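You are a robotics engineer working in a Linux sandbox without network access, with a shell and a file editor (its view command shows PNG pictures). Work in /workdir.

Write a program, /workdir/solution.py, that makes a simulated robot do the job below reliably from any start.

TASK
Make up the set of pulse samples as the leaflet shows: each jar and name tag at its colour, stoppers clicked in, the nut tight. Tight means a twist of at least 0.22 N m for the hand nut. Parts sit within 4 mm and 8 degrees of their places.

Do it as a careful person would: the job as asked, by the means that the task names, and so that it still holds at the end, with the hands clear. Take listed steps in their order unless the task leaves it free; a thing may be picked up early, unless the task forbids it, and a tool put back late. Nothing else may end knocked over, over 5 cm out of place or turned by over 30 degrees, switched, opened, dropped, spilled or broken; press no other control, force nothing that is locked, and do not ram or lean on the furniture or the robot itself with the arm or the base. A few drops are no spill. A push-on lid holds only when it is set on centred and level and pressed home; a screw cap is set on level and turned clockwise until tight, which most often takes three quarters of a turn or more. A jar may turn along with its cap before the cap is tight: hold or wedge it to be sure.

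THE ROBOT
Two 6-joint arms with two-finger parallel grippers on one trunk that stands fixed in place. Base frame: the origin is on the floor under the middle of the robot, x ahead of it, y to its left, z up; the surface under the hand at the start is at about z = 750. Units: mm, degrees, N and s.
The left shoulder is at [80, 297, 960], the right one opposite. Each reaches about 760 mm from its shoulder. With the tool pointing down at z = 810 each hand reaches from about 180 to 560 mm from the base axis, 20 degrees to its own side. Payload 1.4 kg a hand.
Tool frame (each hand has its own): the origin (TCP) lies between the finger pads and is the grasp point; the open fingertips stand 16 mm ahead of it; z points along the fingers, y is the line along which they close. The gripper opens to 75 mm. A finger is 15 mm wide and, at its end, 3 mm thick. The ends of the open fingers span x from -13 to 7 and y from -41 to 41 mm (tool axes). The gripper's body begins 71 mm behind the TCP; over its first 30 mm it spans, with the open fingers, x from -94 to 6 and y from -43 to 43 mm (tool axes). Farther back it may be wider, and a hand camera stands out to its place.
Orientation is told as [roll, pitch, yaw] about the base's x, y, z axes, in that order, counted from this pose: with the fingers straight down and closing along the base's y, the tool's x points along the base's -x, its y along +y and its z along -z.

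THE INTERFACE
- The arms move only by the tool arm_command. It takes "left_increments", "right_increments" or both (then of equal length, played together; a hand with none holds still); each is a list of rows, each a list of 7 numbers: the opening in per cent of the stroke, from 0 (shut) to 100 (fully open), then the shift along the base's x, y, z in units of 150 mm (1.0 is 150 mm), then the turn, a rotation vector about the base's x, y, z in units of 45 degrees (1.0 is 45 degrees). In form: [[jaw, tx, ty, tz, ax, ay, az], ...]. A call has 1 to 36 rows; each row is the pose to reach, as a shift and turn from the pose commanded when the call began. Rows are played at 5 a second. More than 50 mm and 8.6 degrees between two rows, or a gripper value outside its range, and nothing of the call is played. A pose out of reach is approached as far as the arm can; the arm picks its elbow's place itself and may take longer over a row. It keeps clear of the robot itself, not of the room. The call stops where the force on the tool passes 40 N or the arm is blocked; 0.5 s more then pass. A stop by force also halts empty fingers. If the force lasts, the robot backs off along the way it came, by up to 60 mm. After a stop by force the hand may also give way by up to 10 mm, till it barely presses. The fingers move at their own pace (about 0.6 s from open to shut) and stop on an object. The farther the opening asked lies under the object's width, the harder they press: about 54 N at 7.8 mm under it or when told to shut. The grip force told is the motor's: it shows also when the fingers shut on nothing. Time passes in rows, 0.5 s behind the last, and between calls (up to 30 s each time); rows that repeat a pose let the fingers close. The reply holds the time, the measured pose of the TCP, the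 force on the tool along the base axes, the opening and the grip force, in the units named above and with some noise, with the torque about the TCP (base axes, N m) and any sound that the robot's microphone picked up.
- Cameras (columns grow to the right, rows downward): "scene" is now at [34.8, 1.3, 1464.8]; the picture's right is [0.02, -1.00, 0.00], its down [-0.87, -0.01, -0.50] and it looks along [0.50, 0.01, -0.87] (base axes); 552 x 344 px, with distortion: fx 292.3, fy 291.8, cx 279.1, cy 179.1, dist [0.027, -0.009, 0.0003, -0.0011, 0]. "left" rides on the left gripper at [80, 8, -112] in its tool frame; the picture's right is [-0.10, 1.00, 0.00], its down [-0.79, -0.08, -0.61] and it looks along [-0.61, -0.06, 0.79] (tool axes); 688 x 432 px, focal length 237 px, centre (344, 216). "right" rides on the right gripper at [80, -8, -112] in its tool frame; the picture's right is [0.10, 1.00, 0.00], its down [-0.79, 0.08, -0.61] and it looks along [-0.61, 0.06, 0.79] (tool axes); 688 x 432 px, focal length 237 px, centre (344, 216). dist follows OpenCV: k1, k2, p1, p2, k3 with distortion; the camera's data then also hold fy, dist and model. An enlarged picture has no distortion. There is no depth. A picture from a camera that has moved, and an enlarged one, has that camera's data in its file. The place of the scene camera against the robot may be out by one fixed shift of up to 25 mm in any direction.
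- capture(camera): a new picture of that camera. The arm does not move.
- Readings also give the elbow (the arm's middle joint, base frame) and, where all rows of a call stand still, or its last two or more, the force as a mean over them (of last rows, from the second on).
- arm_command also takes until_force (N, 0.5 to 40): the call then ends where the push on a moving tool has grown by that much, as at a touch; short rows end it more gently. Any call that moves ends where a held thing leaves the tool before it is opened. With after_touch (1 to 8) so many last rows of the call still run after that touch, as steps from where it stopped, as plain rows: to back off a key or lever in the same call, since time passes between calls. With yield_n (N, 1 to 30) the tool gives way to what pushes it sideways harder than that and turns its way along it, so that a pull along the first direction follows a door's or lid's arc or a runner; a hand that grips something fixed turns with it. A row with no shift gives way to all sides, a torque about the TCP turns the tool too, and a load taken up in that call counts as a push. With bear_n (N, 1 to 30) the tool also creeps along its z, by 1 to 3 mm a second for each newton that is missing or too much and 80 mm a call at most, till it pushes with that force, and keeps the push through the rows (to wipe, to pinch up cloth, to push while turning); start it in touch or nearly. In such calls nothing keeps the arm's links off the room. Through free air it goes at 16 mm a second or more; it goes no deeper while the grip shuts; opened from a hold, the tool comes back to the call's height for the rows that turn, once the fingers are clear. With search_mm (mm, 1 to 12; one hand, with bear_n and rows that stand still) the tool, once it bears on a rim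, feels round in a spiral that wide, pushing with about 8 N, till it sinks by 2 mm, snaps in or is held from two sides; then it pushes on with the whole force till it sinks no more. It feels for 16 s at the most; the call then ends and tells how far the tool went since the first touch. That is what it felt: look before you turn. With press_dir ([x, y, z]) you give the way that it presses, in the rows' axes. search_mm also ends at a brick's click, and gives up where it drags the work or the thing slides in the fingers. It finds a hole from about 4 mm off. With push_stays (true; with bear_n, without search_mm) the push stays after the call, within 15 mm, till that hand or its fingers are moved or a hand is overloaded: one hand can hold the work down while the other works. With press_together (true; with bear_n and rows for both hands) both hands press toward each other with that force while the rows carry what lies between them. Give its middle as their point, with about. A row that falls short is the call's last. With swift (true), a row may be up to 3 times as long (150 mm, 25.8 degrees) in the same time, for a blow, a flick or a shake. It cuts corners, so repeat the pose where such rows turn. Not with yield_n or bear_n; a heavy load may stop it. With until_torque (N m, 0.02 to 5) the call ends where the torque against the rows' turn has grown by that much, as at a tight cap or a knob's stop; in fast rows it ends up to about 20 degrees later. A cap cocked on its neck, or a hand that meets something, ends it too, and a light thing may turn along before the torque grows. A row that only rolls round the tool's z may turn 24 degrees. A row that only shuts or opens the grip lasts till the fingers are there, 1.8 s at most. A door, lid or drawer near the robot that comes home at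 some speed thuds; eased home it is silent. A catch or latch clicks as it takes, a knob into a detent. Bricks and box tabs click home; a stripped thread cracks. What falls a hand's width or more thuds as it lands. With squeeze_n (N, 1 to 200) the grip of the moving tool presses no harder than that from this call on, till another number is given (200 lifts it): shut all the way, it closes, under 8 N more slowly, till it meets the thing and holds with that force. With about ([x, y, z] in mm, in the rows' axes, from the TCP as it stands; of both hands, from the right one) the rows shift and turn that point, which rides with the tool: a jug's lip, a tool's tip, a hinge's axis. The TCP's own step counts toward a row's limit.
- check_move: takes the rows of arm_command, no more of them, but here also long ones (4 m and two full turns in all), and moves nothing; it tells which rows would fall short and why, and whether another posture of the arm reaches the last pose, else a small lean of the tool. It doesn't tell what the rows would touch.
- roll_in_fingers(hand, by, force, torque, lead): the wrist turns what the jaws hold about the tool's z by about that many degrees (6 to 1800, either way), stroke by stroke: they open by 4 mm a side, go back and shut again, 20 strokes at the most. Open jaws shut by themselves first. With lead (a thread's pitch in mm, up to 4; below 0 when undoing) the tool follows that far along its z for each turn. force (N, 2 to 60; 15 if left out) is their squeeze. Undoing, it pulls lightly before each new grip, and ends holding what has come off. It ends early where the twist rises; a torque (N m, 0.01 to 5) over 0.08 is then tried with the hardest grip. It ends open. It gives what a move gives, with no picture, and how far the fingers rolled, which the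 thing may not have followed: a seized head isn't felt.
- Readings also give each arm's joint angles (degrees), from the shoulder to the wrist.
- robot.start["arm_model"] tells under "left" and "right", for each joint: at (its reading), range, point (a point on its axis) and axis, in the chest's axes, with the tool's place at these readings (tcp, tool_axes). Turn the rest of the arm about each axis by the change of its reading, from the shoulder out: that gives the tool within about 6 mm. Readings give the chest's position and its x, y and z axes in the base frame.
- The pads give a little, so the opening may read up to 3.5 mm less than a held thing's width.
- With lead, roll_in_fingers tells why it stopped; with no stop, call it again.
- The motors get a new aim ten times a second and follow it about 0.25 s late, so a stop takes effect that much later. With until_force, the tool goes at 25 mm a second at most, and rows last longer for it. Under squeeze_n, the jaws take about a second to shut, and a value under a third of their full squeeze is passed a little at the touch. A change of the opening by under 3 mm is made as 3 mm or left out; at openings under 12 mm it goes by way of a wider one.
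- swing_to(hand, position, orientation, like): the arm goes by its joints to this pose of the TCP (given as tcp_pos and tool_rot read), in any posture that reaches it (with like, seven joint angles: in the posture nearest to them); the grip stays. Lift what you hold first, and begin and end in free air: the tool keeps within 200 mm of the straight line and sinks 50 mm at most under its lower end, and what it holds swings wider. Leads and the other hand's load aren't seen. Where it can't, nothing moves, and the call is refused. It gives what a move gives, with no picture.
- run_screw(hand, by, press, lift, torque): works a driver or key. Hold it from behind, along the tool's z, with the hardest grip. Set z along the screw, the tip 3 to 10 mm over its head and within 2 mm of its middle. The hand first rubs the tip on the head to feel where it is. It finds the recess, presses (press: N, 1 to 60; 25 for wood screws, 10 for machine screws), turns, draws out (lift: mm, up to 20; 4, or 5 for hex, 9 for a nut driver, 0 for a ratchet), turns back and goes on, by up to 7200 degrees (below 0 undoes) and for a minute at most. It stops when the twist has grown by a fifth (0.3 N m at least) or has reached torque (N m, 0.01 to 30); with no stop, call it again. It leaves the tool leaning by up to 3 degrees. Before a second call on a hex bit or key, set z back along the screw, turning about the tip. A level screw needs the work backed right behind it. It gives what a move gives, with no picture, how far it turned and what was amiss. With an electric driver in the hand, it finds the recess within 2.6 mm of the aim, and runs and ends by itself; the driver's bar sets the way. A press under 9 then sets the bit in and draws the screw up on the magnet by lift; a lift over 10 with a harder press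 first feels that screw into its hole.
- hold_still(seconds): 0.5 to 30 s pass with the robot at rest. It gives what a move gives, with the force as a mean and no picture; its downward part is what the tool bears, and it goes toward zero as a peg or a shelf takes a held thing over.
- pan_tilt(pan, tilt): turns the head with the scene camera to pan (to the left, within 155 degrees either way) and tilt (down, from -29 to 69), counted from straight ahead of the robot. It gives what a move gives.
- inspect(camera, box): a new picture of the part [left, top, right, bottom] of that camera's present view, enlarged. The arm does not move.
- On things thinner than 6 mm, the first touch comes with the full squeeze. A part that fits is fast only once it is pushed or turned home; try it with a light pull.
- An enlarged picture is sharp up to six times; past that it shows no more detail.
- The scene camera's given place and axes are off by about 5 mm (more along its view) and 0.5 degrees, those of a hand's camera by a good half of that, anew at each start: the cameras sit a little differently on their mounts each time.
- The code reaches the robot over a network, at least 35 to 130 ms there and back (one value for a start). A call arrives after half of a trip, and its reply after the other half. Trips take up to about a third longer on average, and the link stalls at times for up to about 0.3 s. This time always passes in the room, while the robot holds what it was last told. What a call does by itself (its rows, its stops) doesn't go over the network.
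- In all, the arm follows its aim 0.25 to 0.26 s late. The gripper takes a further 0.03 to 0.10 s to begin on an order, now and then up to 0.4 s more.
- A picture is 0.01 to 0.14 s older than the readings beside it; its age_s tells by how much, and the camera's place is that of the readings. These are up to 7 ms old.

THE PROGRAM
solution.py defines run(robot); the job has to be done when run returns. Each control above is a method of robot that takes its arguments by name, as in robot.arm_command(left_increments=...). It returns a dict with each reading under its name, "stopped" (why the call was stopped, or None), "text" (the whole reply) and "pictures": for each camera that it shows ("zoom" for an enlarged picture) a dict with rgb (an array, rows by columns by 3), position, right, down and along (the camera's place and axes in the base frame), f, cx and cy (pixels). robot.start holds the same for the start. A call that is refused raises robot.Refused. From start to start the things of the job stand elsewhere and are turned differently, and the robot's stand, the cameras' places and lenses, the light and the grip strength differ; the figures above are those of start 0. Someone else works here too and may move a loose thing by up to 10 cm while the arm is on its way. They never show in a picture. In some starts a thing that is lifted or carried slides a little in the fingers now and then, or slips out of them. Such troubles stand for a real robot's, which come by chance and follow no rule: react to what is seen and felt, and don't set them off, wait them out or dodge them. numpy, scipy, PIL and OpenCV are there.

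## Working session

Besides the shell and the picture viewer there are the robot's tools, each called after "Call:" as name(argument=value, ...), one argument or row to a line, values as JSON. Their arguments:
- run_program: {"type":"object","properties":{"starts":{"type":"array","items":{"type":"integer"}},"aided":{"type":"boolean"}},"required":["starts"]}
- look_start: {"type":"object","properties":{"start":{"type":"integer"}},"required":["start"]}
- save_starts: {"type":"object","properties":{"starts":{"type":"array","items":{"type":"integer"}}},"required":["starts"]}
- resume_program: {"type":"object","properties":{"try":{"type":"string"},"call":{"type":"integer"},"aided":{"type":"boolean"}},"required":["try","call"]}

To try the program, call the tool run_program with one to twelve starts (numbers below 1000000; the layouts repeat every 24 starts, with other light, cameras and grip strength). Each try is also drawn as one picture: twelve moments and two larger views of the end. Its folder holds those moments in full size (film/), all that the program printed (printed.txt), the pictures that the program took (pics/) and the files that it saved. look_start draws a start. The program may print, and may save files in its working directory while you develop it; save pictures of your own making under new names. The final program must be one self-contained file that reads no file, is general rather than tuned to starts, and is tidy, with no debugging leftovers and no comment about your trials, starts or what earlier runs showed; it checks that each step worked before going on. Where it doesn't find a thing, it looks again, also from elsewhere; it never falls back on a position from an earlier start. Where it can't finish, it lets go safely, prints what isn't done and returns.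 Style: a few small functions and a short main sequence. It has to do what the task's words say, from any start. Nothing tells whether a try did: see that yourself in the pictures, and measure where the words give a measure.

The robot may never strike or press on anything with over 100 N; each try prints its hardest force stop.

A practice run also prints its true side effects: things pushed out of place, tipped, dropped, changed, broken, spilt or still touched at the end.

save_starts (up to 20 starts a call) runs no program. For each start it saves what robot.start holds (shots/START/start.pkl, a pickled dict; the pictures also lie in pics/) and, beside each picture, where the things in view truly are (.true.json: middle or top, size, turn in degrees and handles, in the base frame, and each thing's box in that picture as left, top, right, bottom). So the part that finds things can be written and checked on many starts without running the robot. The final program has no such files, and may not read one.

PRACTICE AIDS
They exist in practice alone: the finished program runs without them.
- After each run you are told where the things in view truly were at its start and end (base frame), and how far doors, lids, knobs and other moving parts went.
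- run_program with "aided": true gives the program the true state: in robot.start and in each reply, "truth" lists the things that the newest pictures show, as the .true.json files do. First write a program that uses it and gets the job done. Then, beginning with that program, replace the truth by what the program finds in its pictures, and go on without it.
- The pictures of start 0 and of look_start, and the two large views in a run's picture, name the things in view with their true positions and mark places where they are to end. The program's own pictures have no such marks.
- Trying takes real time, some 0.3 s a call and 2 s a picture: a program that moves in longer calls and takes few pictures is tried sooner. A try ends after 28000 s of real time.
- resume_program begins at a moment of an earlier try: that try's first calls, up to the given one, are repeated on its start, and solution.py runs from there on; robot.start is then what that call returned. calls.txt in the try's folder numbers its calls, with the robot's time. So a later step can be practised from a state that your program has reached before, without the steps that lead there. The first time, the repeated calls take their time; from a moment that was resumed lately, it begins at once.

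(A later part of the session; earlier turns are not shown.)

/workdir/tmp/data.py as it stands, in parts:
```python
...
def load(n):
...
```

```bash
cd /workdir; sed -n '21,$p' runs/052_start269/log.txt | grep -v "trim\|search .*tag\|search stop\|descend\|search keeper\|search hand" | cut -c1-150
```

```text
   search green jar 0.57 [488.06 276.93 750.  ]
   search orange jar 0.63 [271.55 381.69 750.  ]
   search red jar 0.41 [210.74 180.58 750.  ]
   search yellow jar 0.63 [451.48 476.   750.  ]
   search black jar 0.52 [486.51 353.9  750.  ]
   search white jar 0.5 [410.14 303.23 750.  ]
CHECKPOINT 62 t=None
red jar left tilt 15 [210.74 180.58 750.  ] -> [330. 148. 750.]
   [65] see red jar: 0.29 d[ 10.13 -12.21   2.16] r[ 0.04  0.01 -0.  ]
FAILED the red jar is not where it was
SETBACK the red jar is not where it was
   search green jar 0.57 [487.58 276.93 750.  ]
   search orange jar 0.63 [271.58 381.72 750.  ]
   search red jar 0.0 None
   search fallen red jar 0.0 None
   search yellow jar 0.63 [451.5  475.89 750.  ]
   search black jar 0.52 [486.51 353.88 750.  ]
   search white jar 0.5 [410.14 303.23 750.  ]
   search red jar 0.0 None
   search fallen red jar 0.0 None
   search red jar 0.0 None
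   search fallen red jar 0.0 None
orange jar left tilt 15 [271.58 381.72 750.  ] -> [298.   0. 750.]
   [95] see orange jar: 0.94 d[-1.18  0.93  1.09] r[ 0.15 -0.15 -0.  ]
   [97] see orange jar: 0.89 d[ 0.07 -0.21 -0.81] r[ 0.14 -0.05 -0.  ]
   at grip [-1.77 -1.5  -0.31]
   [101] held orange jar: 0.85 d[ 0.82 -0.    0.36] r[-0.17  0.   -0.  ]
   hover error [ 1.14 -0.77  1.74] [-0.36 -0.62 -0.29]
   lowered [-0.08  0.2  -0.14]
   [105] see orange jar: 0.93 d[0.9  1.06 0.96] r[-0.19 -0.05  0.  ]
   rests [ 1.39 -0.04  0.96]
orange jar right tilt 15 [299.39  -0.04 750.96] -> [ 456.15 -198.59  757.5 ]
   [110] see orange jar: 0.92 d[-2.3  -0.67  0.02] r[0.17 0.03 0.  ]
   [112] see orange jar: 0.91 d[ 0.16 -1.07 -0.71] r[ 0.17  0.   -0.  ]
   at grip [-1.84 -0.43  1.47]
   [116] held orange jar: 0.91 d[0.09 0.13 0.27] r[ 0.03  0.01 -0.  ]
   tray [-0.02  0.21 -0.06 -0.11  0.04  0.17] 200
   hover error [0.98 1.03 1.31] [ 0.04 -0.2   0.23]
   sunk [-0.88 -0.87 -4.49] [-1.27  0.36]
   lowered [-0.11 -0.28  0.  ]
   [125] see orange jar: 0.93 d[-0.39 -1.19  1.73] r[ 0.05 -0.08  0.  ]
   rests [ 0.45 -1.06  2.03]
CHECKPOINT 125 t=None
   search red jar 0.0 None
   search fallen red jar 0.0 None
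   search red jar 0.0 None
   search fallen red jar 0.0 None
white jar left tilt 15 [410.14 303.23 750.  ] -> [298.   0. 750.]
   [142] see white jar: 0.92 d[-0.77  1.63  1.33] r[ 0.14  0.06 -0.  ]
   [144] see white jar: 0.91 d[-0.32 -0.28 -1.09] r[ 0.08  0.05 -0.  ]
   at grip [-0.17 -0.44  3.06]
   [148] held white jar: 0.88 d[0.87 0.05 0.31] r[-0.1  -0.05 -0.  ]
   hover error [-0.98 -2.54 -0.15] [-0.08 -0.37 -0.38]
   lowered [ 0.25 -0.48  0.2 ]
   [152] see white jar: 0.90 d[1.12 1.12 0.88] r[-0.17 -0.02  0.  ]
   rests [ 1.57 -0.18  0.88]
white jar right tilt 15 [299.57  -0.18 750.88] -> [ 455.82 -132.59  757.5 ]
   [157] see white jar: 0.84 d[-2.24 -0.43  0.09] r[ 0.18  0.08 -0.  ]
   [160] see white jar: 0.85 d[ 0.65 -0.14 -0.33] r[ 0.2  -0.01  0.  ]
   at grip [1.14 1.27 3.36]
   [164] held white jar: 0.33 d[-0.74 -0.33  0.42] r[-0.16 -0.03  0.  ]
   [164] held white jar: 0.54 d[ -2.2   -0.74 -15.12] r[-0.52 -2.36 -0.  ]
FAILED the white jar is not in the hand
SETBACK the white jar is not in the hand
   search green jar 0.58 [488.52 277.03 750.  ]
   search red jar 0.0 None
   search fallen red jar 0.0 None
   search yellow jar 0.63 [451.5  475.95 750.  ]
   search black jar 0.52 [486.5 353.9 750. ]
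   search white jar 0.42 [214.83  92.77 750.  ]
   search fallen white jar 0.26 (array([ 660.11, -254.91,  772.5 ]), np.float64(107.20984261508464))
   search red jar 0.0 None
   search fallen red jar 0.0 None
   search red jar 0.0 None
   search fallen red jar 0.0 None
white jar right tilt 0 [214.83  92.77 750.  ] -> [ 455.82 -132.51  757.48]
   [194] see white jar: 0.87 d[-12.14  -0.36   1.56] r[ 0.2   0.01 -0.  ]
   above [ 0.33 -1.44 -4.51]
   [197] see white jar: 0.62 d[-0.75  0.49 -0.65] r[ 0.06  0.08 -0.  ]
   at grip [ 0.96 -0.06  3.21]
   [201] held white jar: 0.36 d[ 0.08 -0.76  0.14] r[-0.5  -0.02 -0.  ]
   [201] held white jar: 0.91 d[1.63 0.21 0.74] r[ 0.11 -0.49  0.  ]
   tray [ 0.5   1.97 -1.99 -0.07 -0.09  0.17] 327
   hover error [ 10.65   4.43 -42.42] [ 0.38 -0.57  0.08]
   sunk [18.    6.78 49.07] [-3.23 -0.75]
   rocked [19.01  6.49 49.28] [-4.22 -0.46]
   rocked [18.45  7.35 49.16] [-3.69 -1.31]
   rocked [19.03  6.54 48.97] [-4.3  -0.55]
   [211] held white jar: 0.65 d[-0.85  0.23  1.09] r[0.28 0.04 0.  ]
   [211] held white jar: 0.95 d[-5.24  0.26  0.51] r[ 0.35  6.91 -0.  ]
   tray [ 0.54  0.57 -2.44 -0.19 -0.03  0.15] 250
   hover error [-12.32  -6.03 -42.26] [ 0.44 -2.   -0.03]
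   sunk [17.49  5.48 48.68] [-2.82  0.55]
   rocked [18.08  6.01 48.78] [-3.42  0.02]
   rocked [18.22  6.75 48.77] [-3.58 -0.71]
   rocked [18.4   6.39 48.66] [-3.78 -0.38]
   [221] held white jar: 0.54 d[-0.66  0.34  0.57] r[ 0.34  0.01 -0.  ]
   [221] held white jar: 0.90 d[-5.64  0.46  0.47] r[ 0.55  7.51 -0.  ]
   tray [ 0.72  0.4  -1.64 -0.2  -0.09  0.17] 208
   hover error [-14.63  -6.26 -42.02] [ 0.57 -2.41 -0.17]
   sunk [18.37  6.54 47.9 ] [-3.99 -0.6 ]
   rocked [19.19  6.58 48.  ] [-4.82 -0.65]
   rocked [19.38  6.55 47.99] [-5.01 -0.63]
   rocked [19.49  6.88 47.98] [-5.13 -0.97]
   [232] held white jar: 0.39 d[-0.64  0.32  0.4 ] r[ 0.13 -0.01 -0.  ]
   [232] held white jar: 0.44 d[-2.51  0.52 -4.79] r[ 0.87 -1.28  0.  ]
FAILED the white jar is not in the hand
   [234] held white jar: 0.19 d[ 0.21 -0.03 -0.19] r[-0.02 -0.01  0.  ]
   [234] held white jar: 0.16 d[-1.01  0.21  6.76] r[ 0.04 -3.33  0.  ]
SETBACK the white jar is not in the hand
   search green jar 0.58 [488.42 277.02 750.  ]
   search red jar 0.0 None
   search fallen red jar 0.0 None
   search yellow jar 0.63 [451.44 475.95 750.  ]
   search black jar 0.52 [486.52 353.94 750.  ]
   search white jar 0.0 None
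   search fallen white jar 0.26 (array([ 661.62, -254.09,  772.5 ]), np.float64(91.67799644114733))
   search red jar 0.0 None
   search fallen red jar 0.0 None
   search white jar 0.35 [681.73  94.83 750.  ]
   search fallen white jar 0.43 (array([ 622.1 , -325.52,  772.5 ]), np.float64(97.38445169857737))
   search red jar 0.0 None
   search fallen red jar 0.0 None
green jar left tilt 15 [488.42 277.02 750.  ] -> [455.93  33.85 757.48]
   [264] see green jar: 0.91 d[-1.87  1.52  1.3 ] r[ 0.12  0.07 -0.  ]
   [266] see green jar: 0.94 d[ 0.05 -0.29 -0.94] r[ 0.02  0.05 -0.  ]
   at grip [0.61 1.39 4.37]
   [270] held green jar: 0.88 d[0.76 0.1  0.05] r[-0.01  0.02 -0.  ]
   tray [ 0.8  -0.61  0.57 -0.12  0.02 -0.01] 170
   hover error [-0.61 -1.98 -2.25] [-0.13 -0.   -0.4 ]
   sunk [ 0.21  0.02 -0.71] [-0.45  0.14]
   rocked [ 0.04  1.08 -4.69] [-1.7   0.01]
   lowered [-0.24  1.06  0.44]
   [280] see green jar: 0.91 d[-1.07  1.78  1.3 ] r[-0.04 -0.14 -0.  ]
   rests [2.35 0.76 1.76]
CHECKPOINT 280 t=None
   search red jar 0.0 None
   search fallen red jar 0.0 None
   search red jar 0.0 None
   search fallen red jar 0.0 None
yellow jar left tilt 25 [451.44 475.95 750.  ] -> [456.58 -66.15 757.48]
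   [297] see yellow jar: 0.96 d[-1.26  1.58  1.71] r[ 0.2  -0.06 -0.  ]
   above [-0.75 -1.1  -1.78]
   [300] see yellow jar: 0.96 d[ 0.11  0.37 -0.7 ] r[ 0.12 -0.    0.  ]
   at grip [-0.98 -0.88  3.59]
   [305] held yellow jar: 0.85 d[0.86 0.18 0.4 ] r[0.   0.05 0.  ]
   tray [ 0.64 -0.49  0.48 -0.14  0.12 -0.13] 131
   hover error [-1.39 -3.01 -1.58] [-0.1   0.27 -0.58]
   sunk [ 0.27 -1.42 -0.24] [-0.33  1.48]
   rocked [ 3.79 -3.13 -0.21] [-3.85  3.18]
   rocked [-2.2  -0.44 -0.45] [2.07 0.54]
   rocked [ 4.87  0.93 -0.34] [-4.96 -0.85]
   [315] held yellow jar: 0.73 d[ 0.27 -0.   -0.27] r[ 0.02 -0.05 -0.  ]
   tray [ 1.29 -1.2   1.52 -0.18  0.08 -0.12] 104
   hover error [ 0.32 -2.66  8.01] [-0.4  -0.29  0.07]
   sunk [0.19 0.12 1.76] [ 0.29 -0.53]
   rocked [-1.77  3.36 -4.16] [ 0.59 -2.37]
   lowered [-0.29  1.34 -0.08]
   [325] see yellow jar: 0.82 d[-1.69  2.1   0.37] r[-0.07 -0.07 -0.  ]
   rests [2.68 1.   2.04]
CHECKPOINT 325 t=None
   search red jar 0.0 None
   search fallen red jar 0.0 None
   search red jar 0.0 None
   search fallen red jar 0.0 None
black jar left tilt 15 [486.52 353.94 750.  ] -> [455.06 165.85 757.48]
   [342] see black jar: 0.94 d[-0.52  1.51  1.54] r[0.15 0.04 0.  ]
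   [344] see black jar: 0.89 d[ 0.22 -0.05 -0.71] r[ 0.09  0.06 -0.  ]
   at grip [-0.35  0.17  3.71]
   [348] held black jar: 0.84 d[0.54 0.12 0.23] r[-0.06 -0.04  0.  ]
   tray [0.48 6.46 0.   0.06 0.09 0.14] 238
   hover error [-0.15  5.34  0.36] [ 0.23 -0.11 -0.05]
   sunk [-1.07  1.37 -4.4 ] [-0.99 -0.68]
   lowered [-1.6  -0.63  0.48]
   [354] see black jar: 0.92 d[-0.74 -0.86  1.64] r[-0.   -0.07  0.  ]
   rests [-0.97  5.88  1.84]
CHECKPOINT 354 t=None
   search red jar 0.0 None
   search fallen red jar 0.0 None
   search red jar 0.0 None
   search fallen red jar 0.0 None
white jar left tilt 55 [681.73  94.83 750.  ] -> [298.   0. 750.]
   [371] see white jar: 0.26 d[ 1.31 -3.97 -3.86] r[ 0.   -0.03 -0.  ]
FAILED the white jar is not where it was
SETBACK the white jar is not where it was
   search red jar 0.0 None
   search fallen red jar 0.0 None
   search white jar 0.22 [540.08 557.5  750.  ]
   search fallen white jar 0.27 (array([ 660.18, -254.72,  772.5 ]), np.float64(106.71282200581776))
   search red jar 0.0 None
   search fallen red jar 0.0 None
   search white jar 0.35 [ 487.93 -423.46  750.  ]
   search fallen white jar 0.42 (array([ 616.91, -435.71,  772.5 ]), np.float64(87.3657761179682))
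   search red jar 0.0 None
   search fallen red jar 0.0 None
white jar right tilt 15 [ 487.93 -423.46  750.  ] -> [ 458.03 -125.75  757.45]
   [401] see white jar: 0.10 d[ 5.14 11.74  0.08] r[-0. -0.  0.]
FAILED the white jar is not where it was
SETBACK the white jar is not where it was
   search red jar 0.0 None
   search fallen red jar 0.0 None
   search white jar 0.0 None
   search fallen white jar 0.27 (array([ 660.36, -254.72,  772.5 ]), np.float64(106.04479186960697))
   search red jar 0.0 None
   search fallen red jar 0.0 None
   search white jar 0.34 [ 642.56 -350.62  750.  ]
   search fallen white jar 0.42 (array([ 596.52, -272.64,  772.5 ]), np.float64(141.785805503194))
   search red jar 0.0 None
   search fallen red jar 0.0 None
white jar right tilt 35 [ 642.56 -350.62  750.  ] -> [ 458.13 -125.59  757.44]
   [431] see white jar: 0.10 d[ 9.85 -0.03  0.7 ] r[-0.01  0.02 -0.  ]
FAILED the white jar is not where it was
SETBACK the white jar is not where it was
   search red jar 0.0 None
   search fallen red jar 0.0 None
   search white jar 0.0 None
   search fallen white jar 0.26 (array([ 660.32, -254.89,  772.5 ]), np.float64(106.38564732633697))
   search red jar 0.0 None
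   search fallen red jar 0.0 None
   search white jar 0.41 [767.03 130.37 750.  ]
   search fallen white jar 0.42 (array([ 597.04, -271.8 ,  772.5 ]), np.float64(141.06145591105778))
   search red jar 0.0 None
   search fallen red jar 0.0 None
SETBACK not found or not in reach: red jar, white jar
   search red jar 0.0 None
   search fallen red jar 0.0 None
   search white jar 0.0 None
   search fallen white jar 0.26 (array([ 660.34, -254.67,  772.5 ]), np.float64(106.13898130206547))
   search red jar 0.0 None
   search fallen red jar 0.0 None
   search white jar 0.38 [767.32 120.31 750.  ]
   search fallen white jar 0.42 (array([ 594.74, -271.24,  772.5 ]), np.float64(86.18984595935707))
   search red jar 0.0 None
   search fallen red jar 0.0 None
SETBACK not found or not in reach: red jar, white jar
   search red jar 0.0 None
   search fallen red jar 0.0 None
   search white jar 0.0 None
   search fallen white jar 0.27 (array([ 660.12, -254.72,  772.5 ]), np.float64(107.75122164735669))
   search red jar 0.0 None
   search fallen red jar 0.0 None
   search white jar 0.34 [ 618.02 -435.17  750.  ]
   search fallen white jar 0.43 (array([ 598.33, -271.74,  772.5 ]), np.float64(140.32738830947875))
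   search red jar 0.0 None
   search fallen red jar 0.0 None
white jar right tilt 30 [ 618.02 -435.17  750.  ] -> [ 458.2  -125.6   757.42]
   [509] see white jar: 0.22 d[10.61 10.08  1.19] r[ 0.04  0.01 -0.  ]
FAILED the white jar is not where it was
SETBACK the white jar is not where it was
```

```bash
cd /workdir; ls runs/052_start269/pics | grep png | sed -n 20,75p | tr '\n' ' '
```

```text
(no output)
```

View /workdir/runs/052_start269/film.png

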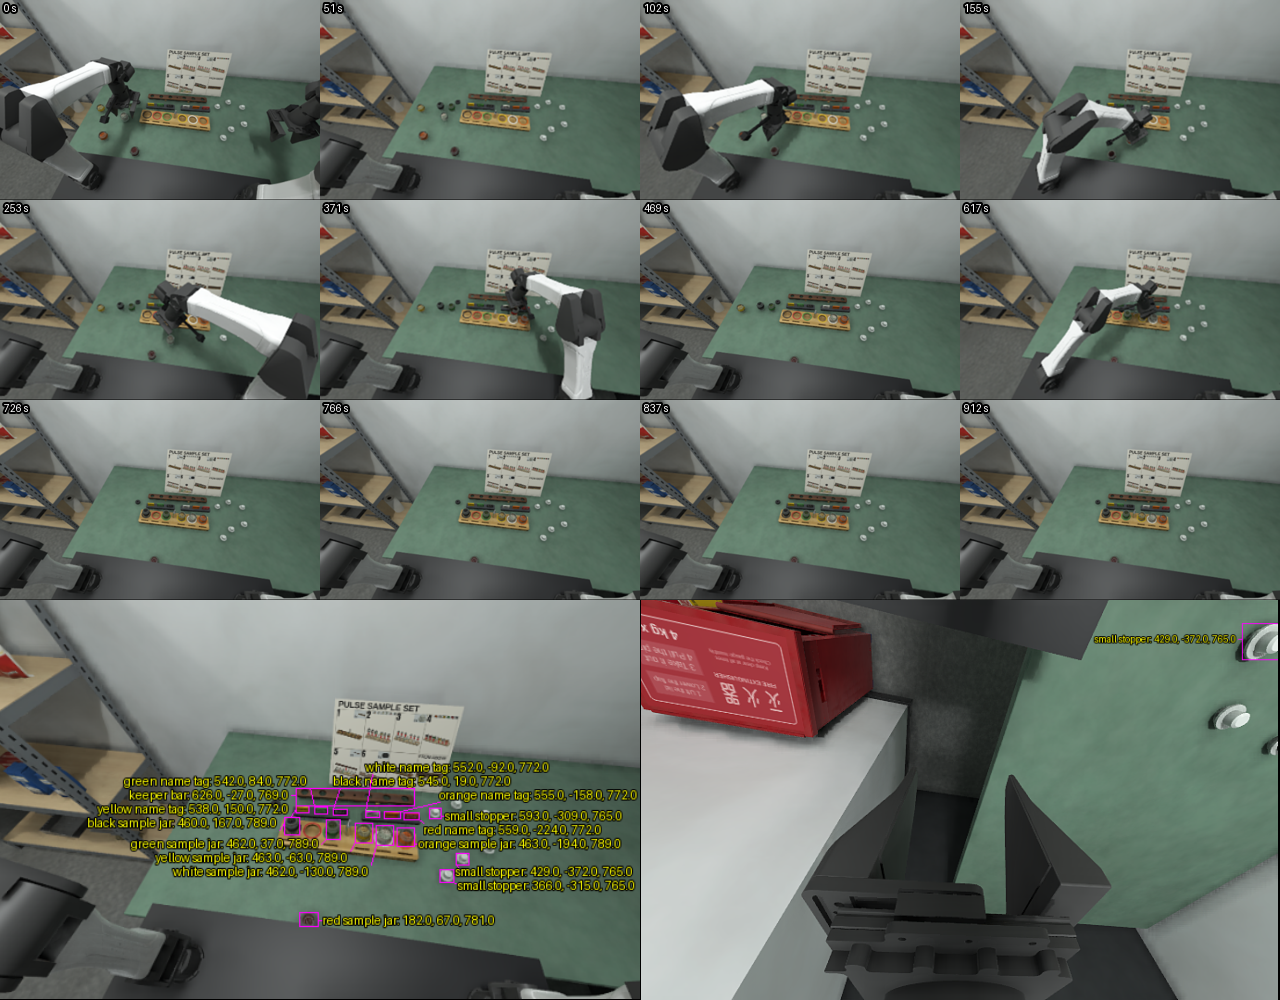

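```bash
cd /workdir; python3 - <<'E'
import cv2,numpy as np,glob
d='runs/052_start269/pics/'
ims=[cv2.resize(cv2.imread(d+f+'.png'),(620,390)) for f in '077_zoom 087_zoom 094_left 098_left 106_right'.split()]
fs=sorted(glob.glob(d+'*_zoom.png')); print([f.split('/')[-1][:3] for f in fs if 190<int(f.split('/')[-1][:3])<290])
ims.append(cv2.resize(cv2.imread(d+'085_scene.png'),(620,390)))
cv2.imwrite('tmp/a.png',np.vstack([np.hstack(ims[i:i+2]) for i in range(0,6,2)]))
E
ls runs/052_start269/*.png
```

```text
['191', '197', '199', '200', '201', '202', '203', '204', '223', '226', '230', '242', '254', '267', '269', '276', '278', '279', '280', '281', '282', '283']
runs/052_start269/film.png
runs/052_start269/fits0.png
runs/052_start269/fits1.png
```

View /workdir/tmp/a.png

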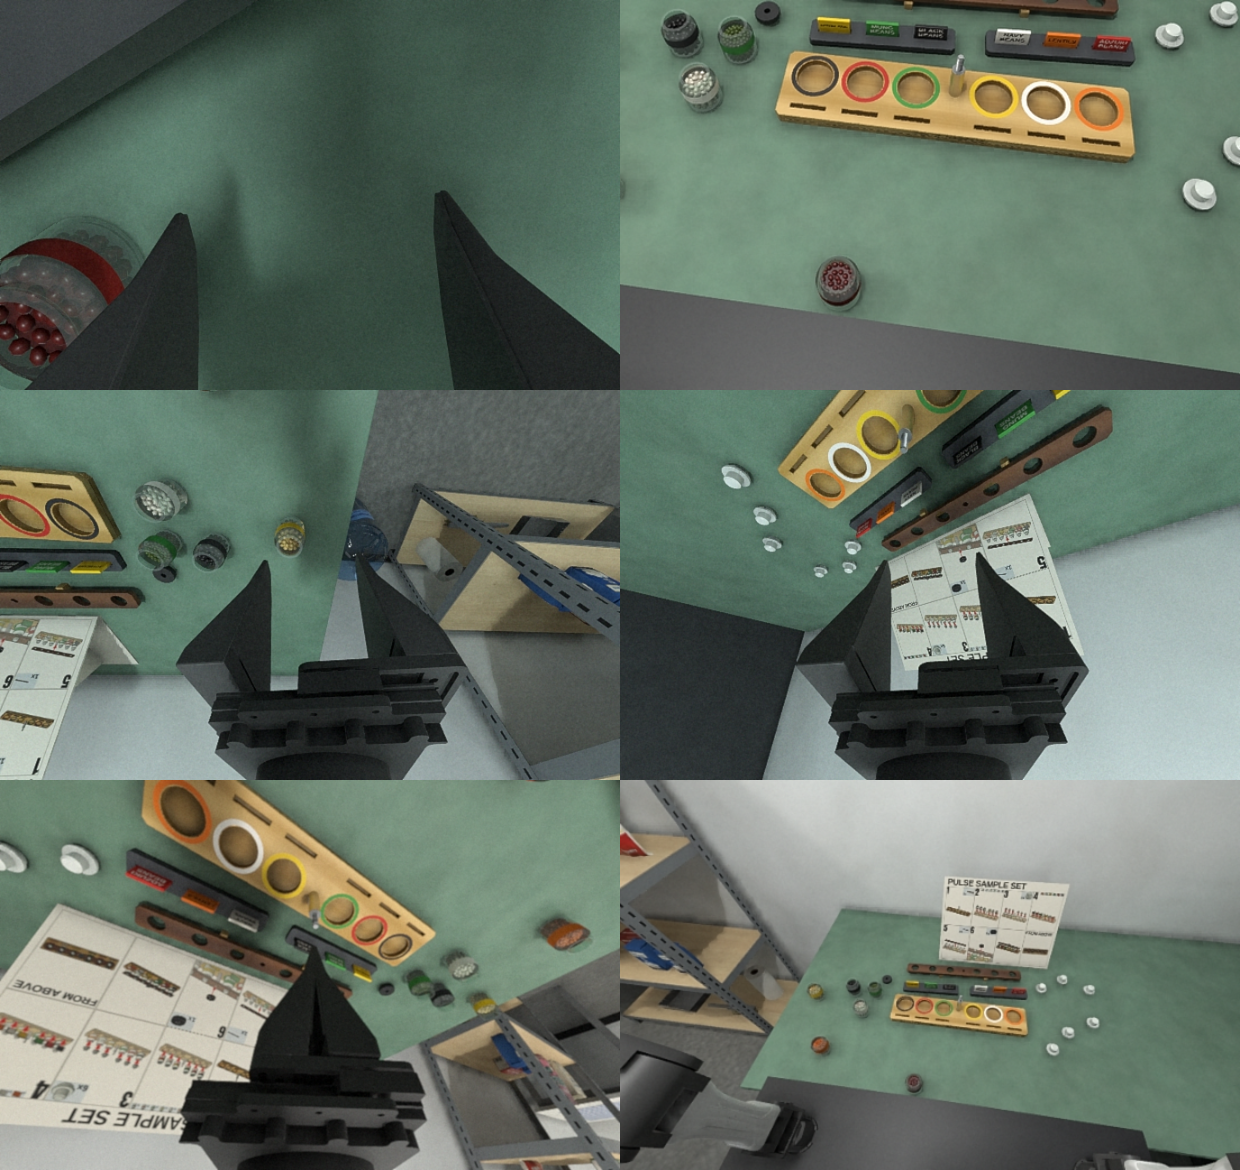

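View /workdir/runs/052_start269/fits0.png

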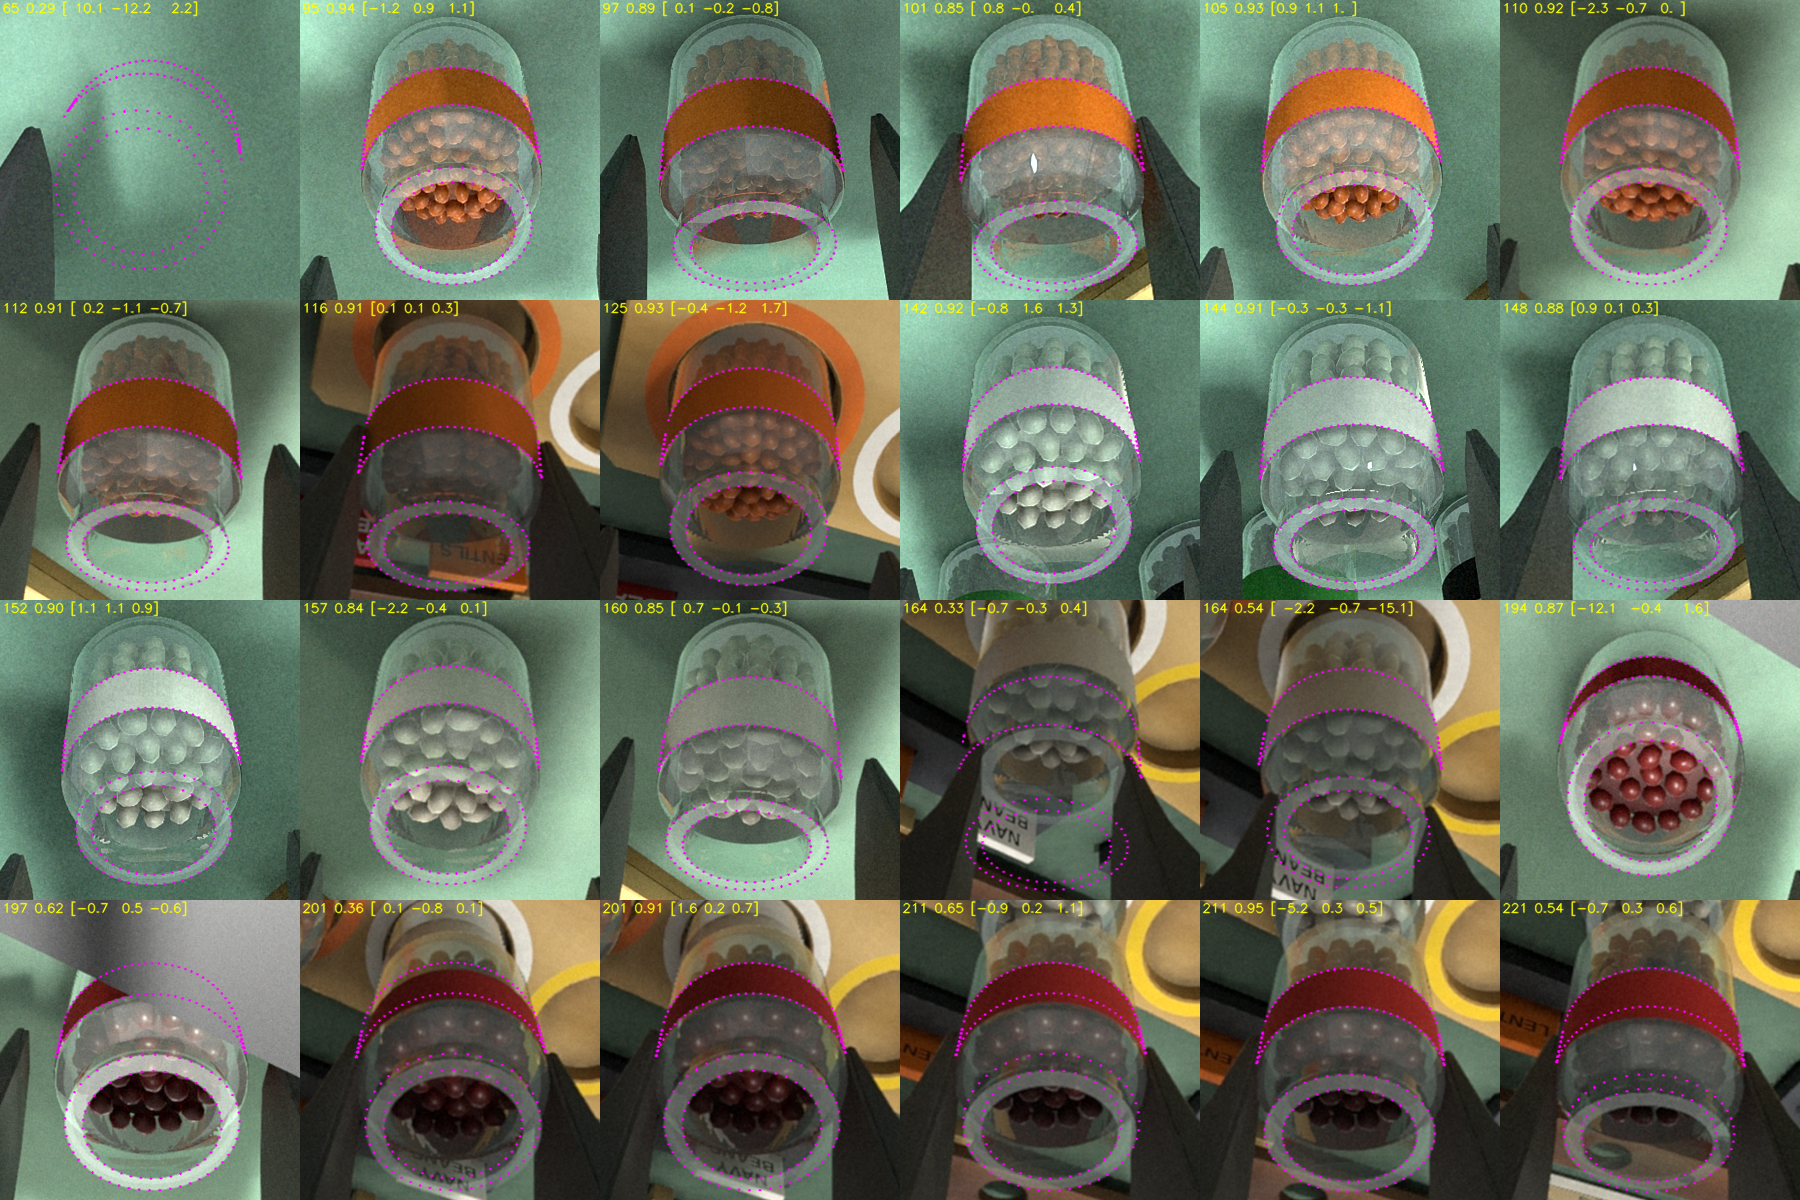

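```bash
cd /workdir; for r in 265 266 279; do echo "== $r"; grep -v "trim\|search stop\|descend\|search keeper\|search hand\|search .* jar\|search [gryb].* tag\|search white" runs/052_start$r/log.txt | grep -B7 -A8 "^FAILED" | cut -c1-150; done; python3 summ.py runs/052_start26[568] | cut -c1-220
```

```text
== 265
   search orange name tag 0.95 [546.17 -22.05 754.  ]
   search orange name tag 0.95 [546.17 -22.06 754.  ]
CHECKPOINT 60 t=None
red jar left tilt 15 [312.17 275.74 750.  ] -> [459.31 202.51 757.48]
   [63] see red jar: 0.40 d[ 3.63 -3.74  0.01] r[ 0.02 -0.01 -0.  ]
FAILED the red jar is not where it was
SETBACK the red jar is not where it was
   search orange name tag 0.95 [546.17 -22.05 754.  ]
red jar left tilt 15 [314.58 361.51 750.  ] -> [459.33 202.48 757.46]
   [79] see red jar: 0.95 d[-1.29  1.28  0.87] r[ 0.08  0.11 -0.  ]
   [81] see red jar: 0.91 d[-0.1  -0.1  -0.71] r[ 0.01  0.1  -0.  ]
   at grip [-2.1   0.02  0.54]
   [85] held red jar: 0.94 d[ 0.46  0.19 -0.07] r[-0.04  0.03 -0.  ]
   tray [ 0.11 -0.22  0.03 -0.14 -0.06 -0.11] 317
--
   rocked [-0.41  0.3  -5.6 ] [-1.26  1.38]
   lowered [-2.5  -0.62  1.58]
   [483] see white name tag: 0.89 d[-1.74 -0.12  2.47] r[-0.02 -0.03  0.99]
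   rests [-1.11  0.17  2.14]
CHECKPOINT 483 t=None
orange name tag right tilt 30 [546.17 -22.05 754.  ] -> [416.   -95.92 757.46]
   [488] see orange name tag: 0.14 d[ -9.79 -12.74  -0.14] r[ 0. -0.  3.]
FAILED the orange name tag is not where it was
SETBACK the orange name tag is not where it was
   search orange name tag 0.55 [543.38 -21.28 754.  ]
orange name tag right tilt 30 [543.38 -21.28 754.  ] -> [416.06 -95.85 757.45]
   [504] see orange name tag: 0.22 d[ -3.35 -12.55  -0.1 ] r[-0.    0.    1.62]
FAILED the orange name tag is not where it was
SETBACK the orange name tag is not where it was
   search orange name tag 0.5 [543.38 -21.31 754.  ]
orange name tag left tilt 35 [543.38 -21.31 754.  ] -> [416.07 -95.85 757.44]
   [520] see orange name tag: 0.95 d[-1.74  1.51  0.43] r[ 0.02 -0.01  0.19]
   [523] see orange name tag: 0.39 d[-1.42 -0.71  0.01] r[ 0.   -0.   -1.92]
   at grip [ 1.21 -2.09  2.62]
   [527] held orange name tag: 0.90 d[0.36 0.42 0.78] r[ 0.17  0.81 -0.35]
   tray [-0.12  0.09  0.2  -0.    0.01  0.  ] 93
== 266
CHECKPOINT 62 t=None
white jar left tilt 25 [305.81 379.01 750.  ] -> [454.42 -93.24 757.5 ]
   [65] see white jar: 0.79 d[-2.11 -0.84  1.68] r[ 0.05 -0.03  0.  ]
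   above [0.77 0.02 2.85]
   [69] see white jar: 0.74 d[ 0.97  1.13 -0.22] r[-0.01 -0.04 -0.  ]
   at grip [ 1.35 -2.43  0.2 ]
   [72] arm_command stopped=stopped in row 5 (left hand): the held thing left the tool; the commanded pose is now the measured one []
FAILED a move of the left arm fell short: stopped in row 5 (left hand): the held thing left the tool; the commanded pose is now the measured one
SETBACK a move of the left arm fell short: stopped in row 5 (left hand): the held thing left the tool; the commanded pose is now the measured one
   search orange name tag 0.96 [ 546.13 -108.13  754.  ]
red jar left tilt 15 [338.54 149.96 750.  ] -> [454.56 138.74 757.51]
   [88] see red jar: 0.91 d[-1.84  0.83  1.58] r[-0.01  0.1   0.  ]
   [91] see red jar: 0.93 d[ 0.16  0.53 -0.49] r[-0.05  0.01 -0.  ]
   at grip [ 0.47 -0.12  2.46]
   [95] held red jar: 0.91 d[0.27 0.2  0.59] r[-0.01 -0.01 -0.  ]
   tray [ 0.01  0.31  0.03  0.08  0.17 -0.01] 291
--
   [310] see stopper of the red jar: 0.80 d[1.87 0.12 0.99] r[ 0.03 -0.07  0.  ]
   rests [1.07 1.54 0.99]
stopper of the red jar left tilt 15 [299.07   1.54 750.99] -> [454.56 138.74 810.51]
   [315] see stopper of the red jar: 0.46 d[-8.93 12.34  1.  ] r[ 0.03 -0.02 -0.  ]
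   above [-0.29 -1.99 -0.16]
   [318] see stopper of the red jar: 0.43 d[6.31 5.91 3.41] r[ 0. -0. -0.]
   at grip [-0.71 -0.78  1.1 ]
FAILED the fingers have not got the stopper of the red jar (opening 0.0 mm)
SETBACK the fingers have not got the stopper of the red jar (opening 0.0 mm)
   search orange name tag 0.95 [ 546.19 -108.3   754.  ]
stopper of the red jar left tilt 15 [231.13   8.73 750.  ] -> [454.43 138.82 810.51]
   [335] see stopper of the red jar: 0.90 d[-2.4  -0.6   2.04] r[-0.1  -0.01 -0.  ]
   [337] see stopper of the red jar: 0.84 d[-0.48  0.83 -0.29] r[-0.07 -0.03 -0.  ]
   at grip [ 0.19 -0.71  0.89]
   [341] held stopper of the red jar: 0.70 d[0.24 0.19 0.91] r[-0.04  0.01 -0.  ]
   tray [-0.11 -0.15  0.27 -0.02 -0.09 -0.07] 211
== 279
CHECKPOINT 150 t=None
green jar left tilt 20 [611.96 424.59 750.  ] -> [468.17 191.24 757.49]
   [153] see green jar: 0.96 d[2.35 1.54 2.14] r[0.01 0.07 0.  ]
   above [ 0.73 -1.37  2.  ]
   [156] see green jar: 0.96 d[-0.95  0.39 -2.49] r[0.01 0.14 0.  ]
   at grip [ 0.38 -1.67  2.38]
   [160] arm_command stopped=stopped in row 8 (left hand): the held thing left the tool; the commanded pose is now the measured one []
FAILED a move of the left arm fell short: stopped in row 8 (left hand): the held thing left the tool; the commanded pose is now the measured one
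SETBACK a move of the left arm fell short: stopped in row 8 (left hand): the held thing left the tool; the commanded pose is now the measured one
   search orange name tag 0.98 [565.71  17.98 754.  ]
fallen green jar left tilt 36 [590.57 490.06 772.5 ] -> [462.  424.  787.4]
   [176] see fallen green jar: 0.98 d[-0.26  0.95  2.18] r[-0.05 -0.    0.6 ]
   [180] see fallen green jar: 0.99 d[ 0.03  0.62 -0.86] r[-0.06  0.    0.1 ]
   at grip [-1.07  0.5  -1.4 ]
   [185] held fallen green jar: 0.99 d[-0.93 -0.11  1.1 ] r[ 0.03 -0.    0.53]
   hover error [2.35 0.41 3.1 ] [ 0.59 -0.17 -0.08]
== runs/052_start265
red jar          L15  312, 276      s.40(5) !!FAILED the red jar is not where it was !!SETBACK the red jar is not where it was ?keeper bar 0.73 [612.86  23.49 763.99] ?green name tag 0.89 [539.84 223.61 754.  ] ?orange n
red jar          L15  315, 362      s.95 s.91 G0.5 h.94 T317 S L1 s.90 =0,1,1 #91
white jar        L20  323, 445      s.88 s.80 G1.6 h.86 T226 S r r L2 s.89 =2,1,1 #108
orange jar       L25  285, 532      s.91 s.85 G1.4 h.88 T101 S r L2 r s.94 =2,1,2 #129
black jar        L15  427, 478      s.95 a1 s.95 G3.5 h.88 T214 S L0 s.94 =-1,1,1 #145
green jar        L15  461, 404      s.95 a2 s.94 G3.5 h.42 h.89<3> T133 S L1 s.91 =2,-0,1 #160
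yellow jar       L30  593, 541      s.97(3) a4 a3 a3 s.99(3) G4.3 h.75 T102 S r L-0 s.79 =3,0,1 #186
stop orange jar  R15  302,-294      s.80 s.81 G1.2 h.72 T211 s.71 S L2 P14 P20 #208
stop white jar   R15  357,-192      s.85 a2 s.82 G-1.2 h.70 T231 s.70 S L2 P14 P20 #228
stop yellow jar  R20  383,-313      s.84 s.80 G1.6 h.69 h.68 T232 s.80 S r r L3 P14 P20 #246
stop green jar   R15  477,-297>rest s.90 a1 s.83 G1.4 h.75 L0 s.76 =2,-0,-0
stop green jar   L15  300,  -0      s.88 s.91 G2.0 h.72 T207 s.80 S r L2 P14 P20 #282
stop red jar     R20  591,-247>rest s.85(3) s.89 G1.7 h.79 L-0 s.79 =2,1,-0
stop red jar     L15  300,   1      s.89 s.88 G1.8 h.72 T204 s.76 S L2 P14 P20 #322
stop black jar   R40  670,-285>rest s.83 a2 s.81 G2.4 h.73 L-2 s.75(4) =3,3,-2
stop black jar   L15  301,   3      s.88(3) s.87 G2.5 h.77 T176 s.79 S L2 P14 P20 #358
black tag        L15  537, 158      s.78<3> s.87 G2.9 h.98 T160 S L1 s.87 =-2,1,1 #377
red tag          R20  548, -88      s.95(5) a1 s.88 G1.6 h.88 T184 S L0 s.83 =3,-234,0
red tag          L15  416, -31      s.89(3) a2 s.84 G0.1 h.95 T170 S r r r h.98 T191 S L1 s.93 =-1,0,1 #430
green tag        L20  540, 224      s.96 a1 s.93 G1.0 h.93 T213 S L1 s.95(3) =-1,2,1 #447
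yellow tag       L20  541, 290      s.94(3)<5> s.99 G3.4 h1.0 T210 S L0 s.95 =0,2,1 #462
white tag        L25  545,  44      s.99 a1 s.82 G0.2 h.86 T168 S r L2 s.89(3) =-1,0,2 #483
orange tag       R30  546, -22      s.14(16)<3> !!FAILED the orange name tag is not where it was !!SETBACK the orange name tag is not where it was ?keeper bar 0.73 [612.87  23.49 763.99] ?orange name tag 0.55 [543.38 -21
orange tag       R30  543, -21      s.22(13) !!FAILED the orange name tag is not where it was !!SETBACK the orange name tag is not where it was ?keeper bar 0.73 [612.88  23.47 763.99] ?orange name tag 0.5 [543.38 -21.31 
orange tag       L35  543, -21      s.95 s.39 G2.6 h.90 T93 S r L1 s.91 =-0,1,2 #535
keeper bar       L24  613,  23      s.98 a2 s.97 G-1.9 h.91 h.86 T122 S L-0 s.78 =2,0,1 #558
hand nut         L35  604, 329>rest s.77 a1 s.76 G1.9 h.86 L-1 s.90(4) =4,-0,0
hand nut         L15  302,  -0      s.64 a1 s.71 G-0.1 h.75 T132 S L0 s.76 =0,-0,1 #588 s.75 s.72 G-0.9 |-118:[0 s.70 z7.4 |-118:[0 s.69 z6.5 |-118:[0 s.55 z5.1 |-118:[0 s.50 z4.4 |-118:[0 s.59 z3.4 |-118:[0 s.53 z2.4 |-
== runs/052_start266
white jar        L25  306, 379      s.79 a1 s.74 G0.2 !STOP the held thing left the  !!FAILED a move of the left arm fell short: stopped in row 5 (left hand) !!SETBACK a move of the left arm fell short: stopped in row 5 
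red jar          L15  339, 150      s.91 s.93 G2.5 h.91 T291 S L1 s.89 =-0,0,2 #102
green jar        L15  403, 307      s.88 s.93 G2.1 h.82 T124 S r L1 s.89 =1,-0,2 #118
yellow jar       L15  409, 385      s.95 s.94 G3.1 h.91 T260 S r L1 s.85(3) =-0,2,2 #135
black jar        L15  479, 378      s.94 s.95 G3.4 h.88 T170 S L0 s.89 =-2,1,2 #151
orange jar       L15  508, 448>rest s.95 s.93 G4.4 h.88 L1 s.90(3) =3,0,2
orange jar       R15  301,   0      s.94 s.94 G1.2 h.92 T215 S L0 s.93 =-2,-0,1 #181
fallen white jar L30  287, 282      s1.0(4) s.95 G0.3 h.97 L-1 s.86 =3,-1,-38
white jar        L25  481, 427      s.97 s.94 G4.5 h.79 T105 S r L1 s.78(3) =1,2,2 #214
stop orange jar  R15  309,-456      s.84 s.88 G1.0 h.71 T189 s.77 S L2 P14 P20 #234
stop white jar   R15  355,-334      s.89 s.87 G1.6 h.77 T198 s.75 S L2 P14 P20 #249
stop yellow jar  R15  380,-255      s.83 s.88 G1.8 h.74 T226 s.80 S r L3 P14 P20 #268
stop green jar   R25  498,-506      s.90(3) a1 s.81 G1.6 h.78 T187 s.90 S r r L2 P14 P20 #292
stop red jar     R15  562,-389>rest s.88(3) a2 s.88 G1.9 h.80 L0 s.80 =1,2,1
stop red jar     L15  299,   2      s.46(15) a2 s.43(9) G1.1 !!FAILED the fingers have not got the stopper of the red jar (opening 0. !!SETBACK the fingers have not got the stopper of the red jar (opening 0 ?keeper bar 0
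stop red jar     L15  231,   9      s.90(3) s.84 G0.9 h.70 T211 s.69 S L3 P14 P20 #348
stop black jar   R20  578,-301>rest s.88 a1 s.83 G1.2 h.82 L-1 s.87 =1,-0,0
stop black jar   L15  331,-152      s.90 a2 s.86 G0.7 h.40 h.69(6) T189 s.81 S L4 r P14 P20 #390
black tag        L20  539,  79      s.83 a2 s.94 G-0.7 h.93 T125 S L1 s.96 =-2,-1,2 #410
red tag          R20  553,-174      s.99 a1 s.99 G2.2 h.89 T209 S r L1 s.95 =-1,-231,1
red tag          L20  407, -93      s.94 s.99 G-0.2 h.90 T147 S L1 s.96 =-1,1,2 #450
green tag        L20  539, 145      s.90 s.97 G-0.2 h.86 T189 S L1 s.99 =-1,0,2 #468
yellow tag       L20  539, 211      s.93 s.98 G-0.4 h.89 T168 S L1 s.88 =0,-0,2 #484
white tag        R25  540, -42      s.89 s.65(3) G2.0 h.91 T172 S L0 s.71 =-1,-0,1 #506
orange tag       R20  546,-108      s1.0 a1 s.90 G3.1 h.95 T110 S L1 s.96 =-1,-1,1 #523
keeper bar       L24  622,  12      s.96(4) a2 s.90 G-2.5 h.88 h.91 T141 S L-0 s.79 =2,-1,-0 #549
hand nut         L15  581, 281      s.76 s.76 G0.1 h.88 T160 S L1 s.70 =1,0,1 #564 s.65 s.58 G-0.1 |-125:[0 s.66 z8.2 |-125:[0 s.64 z7.2 |-124:[0 s.70 z6.4 |-125:[0 s.65 z5.9 |-124:[0 s.67 z5.6 |-124:[0 s.68 z4.9 |-124:[
== runs/052_start268
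red jar          L15  358, 374      s.95 a3 s.94 G1.6 h.86 T279 S L1 s.87 =-1,-2,1 #79
white jar        L15  331, 488      s.93 s.88 G3.0 h.88 T220 S r L1 s.89 =-1,1,2 #99
black jar        L15  437, 499      s.95 s.96 G3.5 h.82 T180 S r L-0 s.88 =-1,-0,1 #117
orange jar       L20  378, 637      s.94 a3 a1 s.92 G5.6 h.88 T101 S r L3 r s.90 =0,-1,2 #136
green jar        L15  508, 453      s.95 s.95 G4.9 h.85 T123 S r L0 s.88 =0,0,1 #152
yellow jar       L35  608, 560>rest s.96 a2 s.99 G4.7 h.87 L-1 s.95(4) =2,-3,-0
yellow jar       L15  332, 145      s.94 a0 s.94 G1.3 h.88 T184 S r L1 s.90 =-1,-2,1 #186
stop orange jar  R15  390,-216      s.84 a2 s.84 G0.5 h.74 T234 s.74 S L2 P14 P20 #207
stop white jar   R15  420,-349      s.85 s.87 G1.4 h.72 T266 s.68 S r L2 P14 P20 #225
stop yellow jar  R25  449,-178      s.88 s.84 G-0.1 h.69 h.71 T245 s.80 S r L2 P14 P20 #244
stop green jar   R15  518,-218>rest s.85 s.85 G0.7 h.80 L-0 s.82 =1,-1,1
stop green jar   L15  299,  -1      s.87 a3 s.86 G1.2 h.68 h.67 T197 s.70 S L3 P14 P20 #280
stop red jar     R15  527,-378>rest s.92(3) s.88 G0.2 h.76 L-0 s.81(4) =3,-2,1
stop red jar     L15  301,  -2      s.89 a1 s.86 G-0.6 h.68 h.66 T188 s.73 S L3 P14 P20 P26 #320
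stop black jar   R30  639,-272>rest s.84 s.84 G2.0 h.82 L-1 s.85 =2,-1,0
stop black jar   L15  300,  -1      s.88(3) a2 s.91 G1.9 h.77 T142 s.73 S r L2 P14 P20 P26 #362
black tag        L15  553, 185      s.78 s.90 G2.0 h.97 T129 S L0 s.84 =-1,-1,1 #381
red tag          R15  542, -82      s.95 s.93 G1.1 h.99 T141 S r L1 s.80 =-0,-300,1
red tag          L15  418, -41      s.91 s.90 G-0.0 h.98 T167 S r L0 s.96 =-1,-0,1 #425
green tag        L20  557, 250      s.99 s.95 G1.9 h.91 T206 S L1 s.99 =-2,-1,1 #440
yellow tag       L20  561, 317      s.96 s.96 G3.5 h.98 T174 S L0 s.95 =-1,-1,1 #454
white tag        L25  554,  50      s1.0 a1 s.73 G0.9 h.86 T138 S r L1 s.83 =-2,-0,2 #475
orange tag       R25  548, -16      s.99 s.95 G2.7 h.88 T103 S L1 s.96 =-1,-2,1 #499
keeper bar       L33  626, 135      s.98(3) s.92 G-2.2 h.94 h.87 T53 S r r r L2 s.84 =1,-2,-1 #524
hand nut         L40  692, 363>rest s.80 a4 a3 a2 s.85(3) G1.6 h.79 L-1 s.85(5) =4,-3,-1
hand nut         L15  334, 145      s.64 s.70 G0.2 h.79 T106 S L1 s.79 =0,-1,1 #558 s.75 s.75 G-1.8 |-111:[0 s.60 z7.9 |-111:[0 s.67 z7.2 |-111:[0 s.66 z6.3 |-111:[0 s.70 z5.7 |-111:[0 s.71 z5.1 |-111:[0 s.68 z4.6 |-111:
```

```bash
cd /workdir; cat > tmp/showfit.py <<'E'
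import sys; sys.path.insert(0,'/workdir'); sys.path.insert(0,'/workdir/tmp')
import pickle,cv2,numpy as np
ims=[]
for a in sys.argv[1:]:
    run,n=a.split(':'); LOG,F=pickle.load(open(f'/workdir/runs/{run}/log.pkl','rb'))
    f=[f for f in F if f['n']==int(n)][0]
    im=cv2.resize(cv2.imdecode(f['png'],1)[...,::-1],(620,390)).copy(); cv2.putText(im,a,(4,16),0,.5,(0,255,255)); ims.append(im)
while len(ims)%2: ims.append(0*ims[0])
cv2.imwrite('/workdir/tmp/a.png',np.vstack([np.hstack(ims[i:i+2]) for i in range(0,len(ims),2)]))
E
python3 tmp/showfit.py 052_start265:488 052_start265:504 052_start265:520 052_start265:523 052_start266:315 052_start266:318
```

```text
(no output)
```

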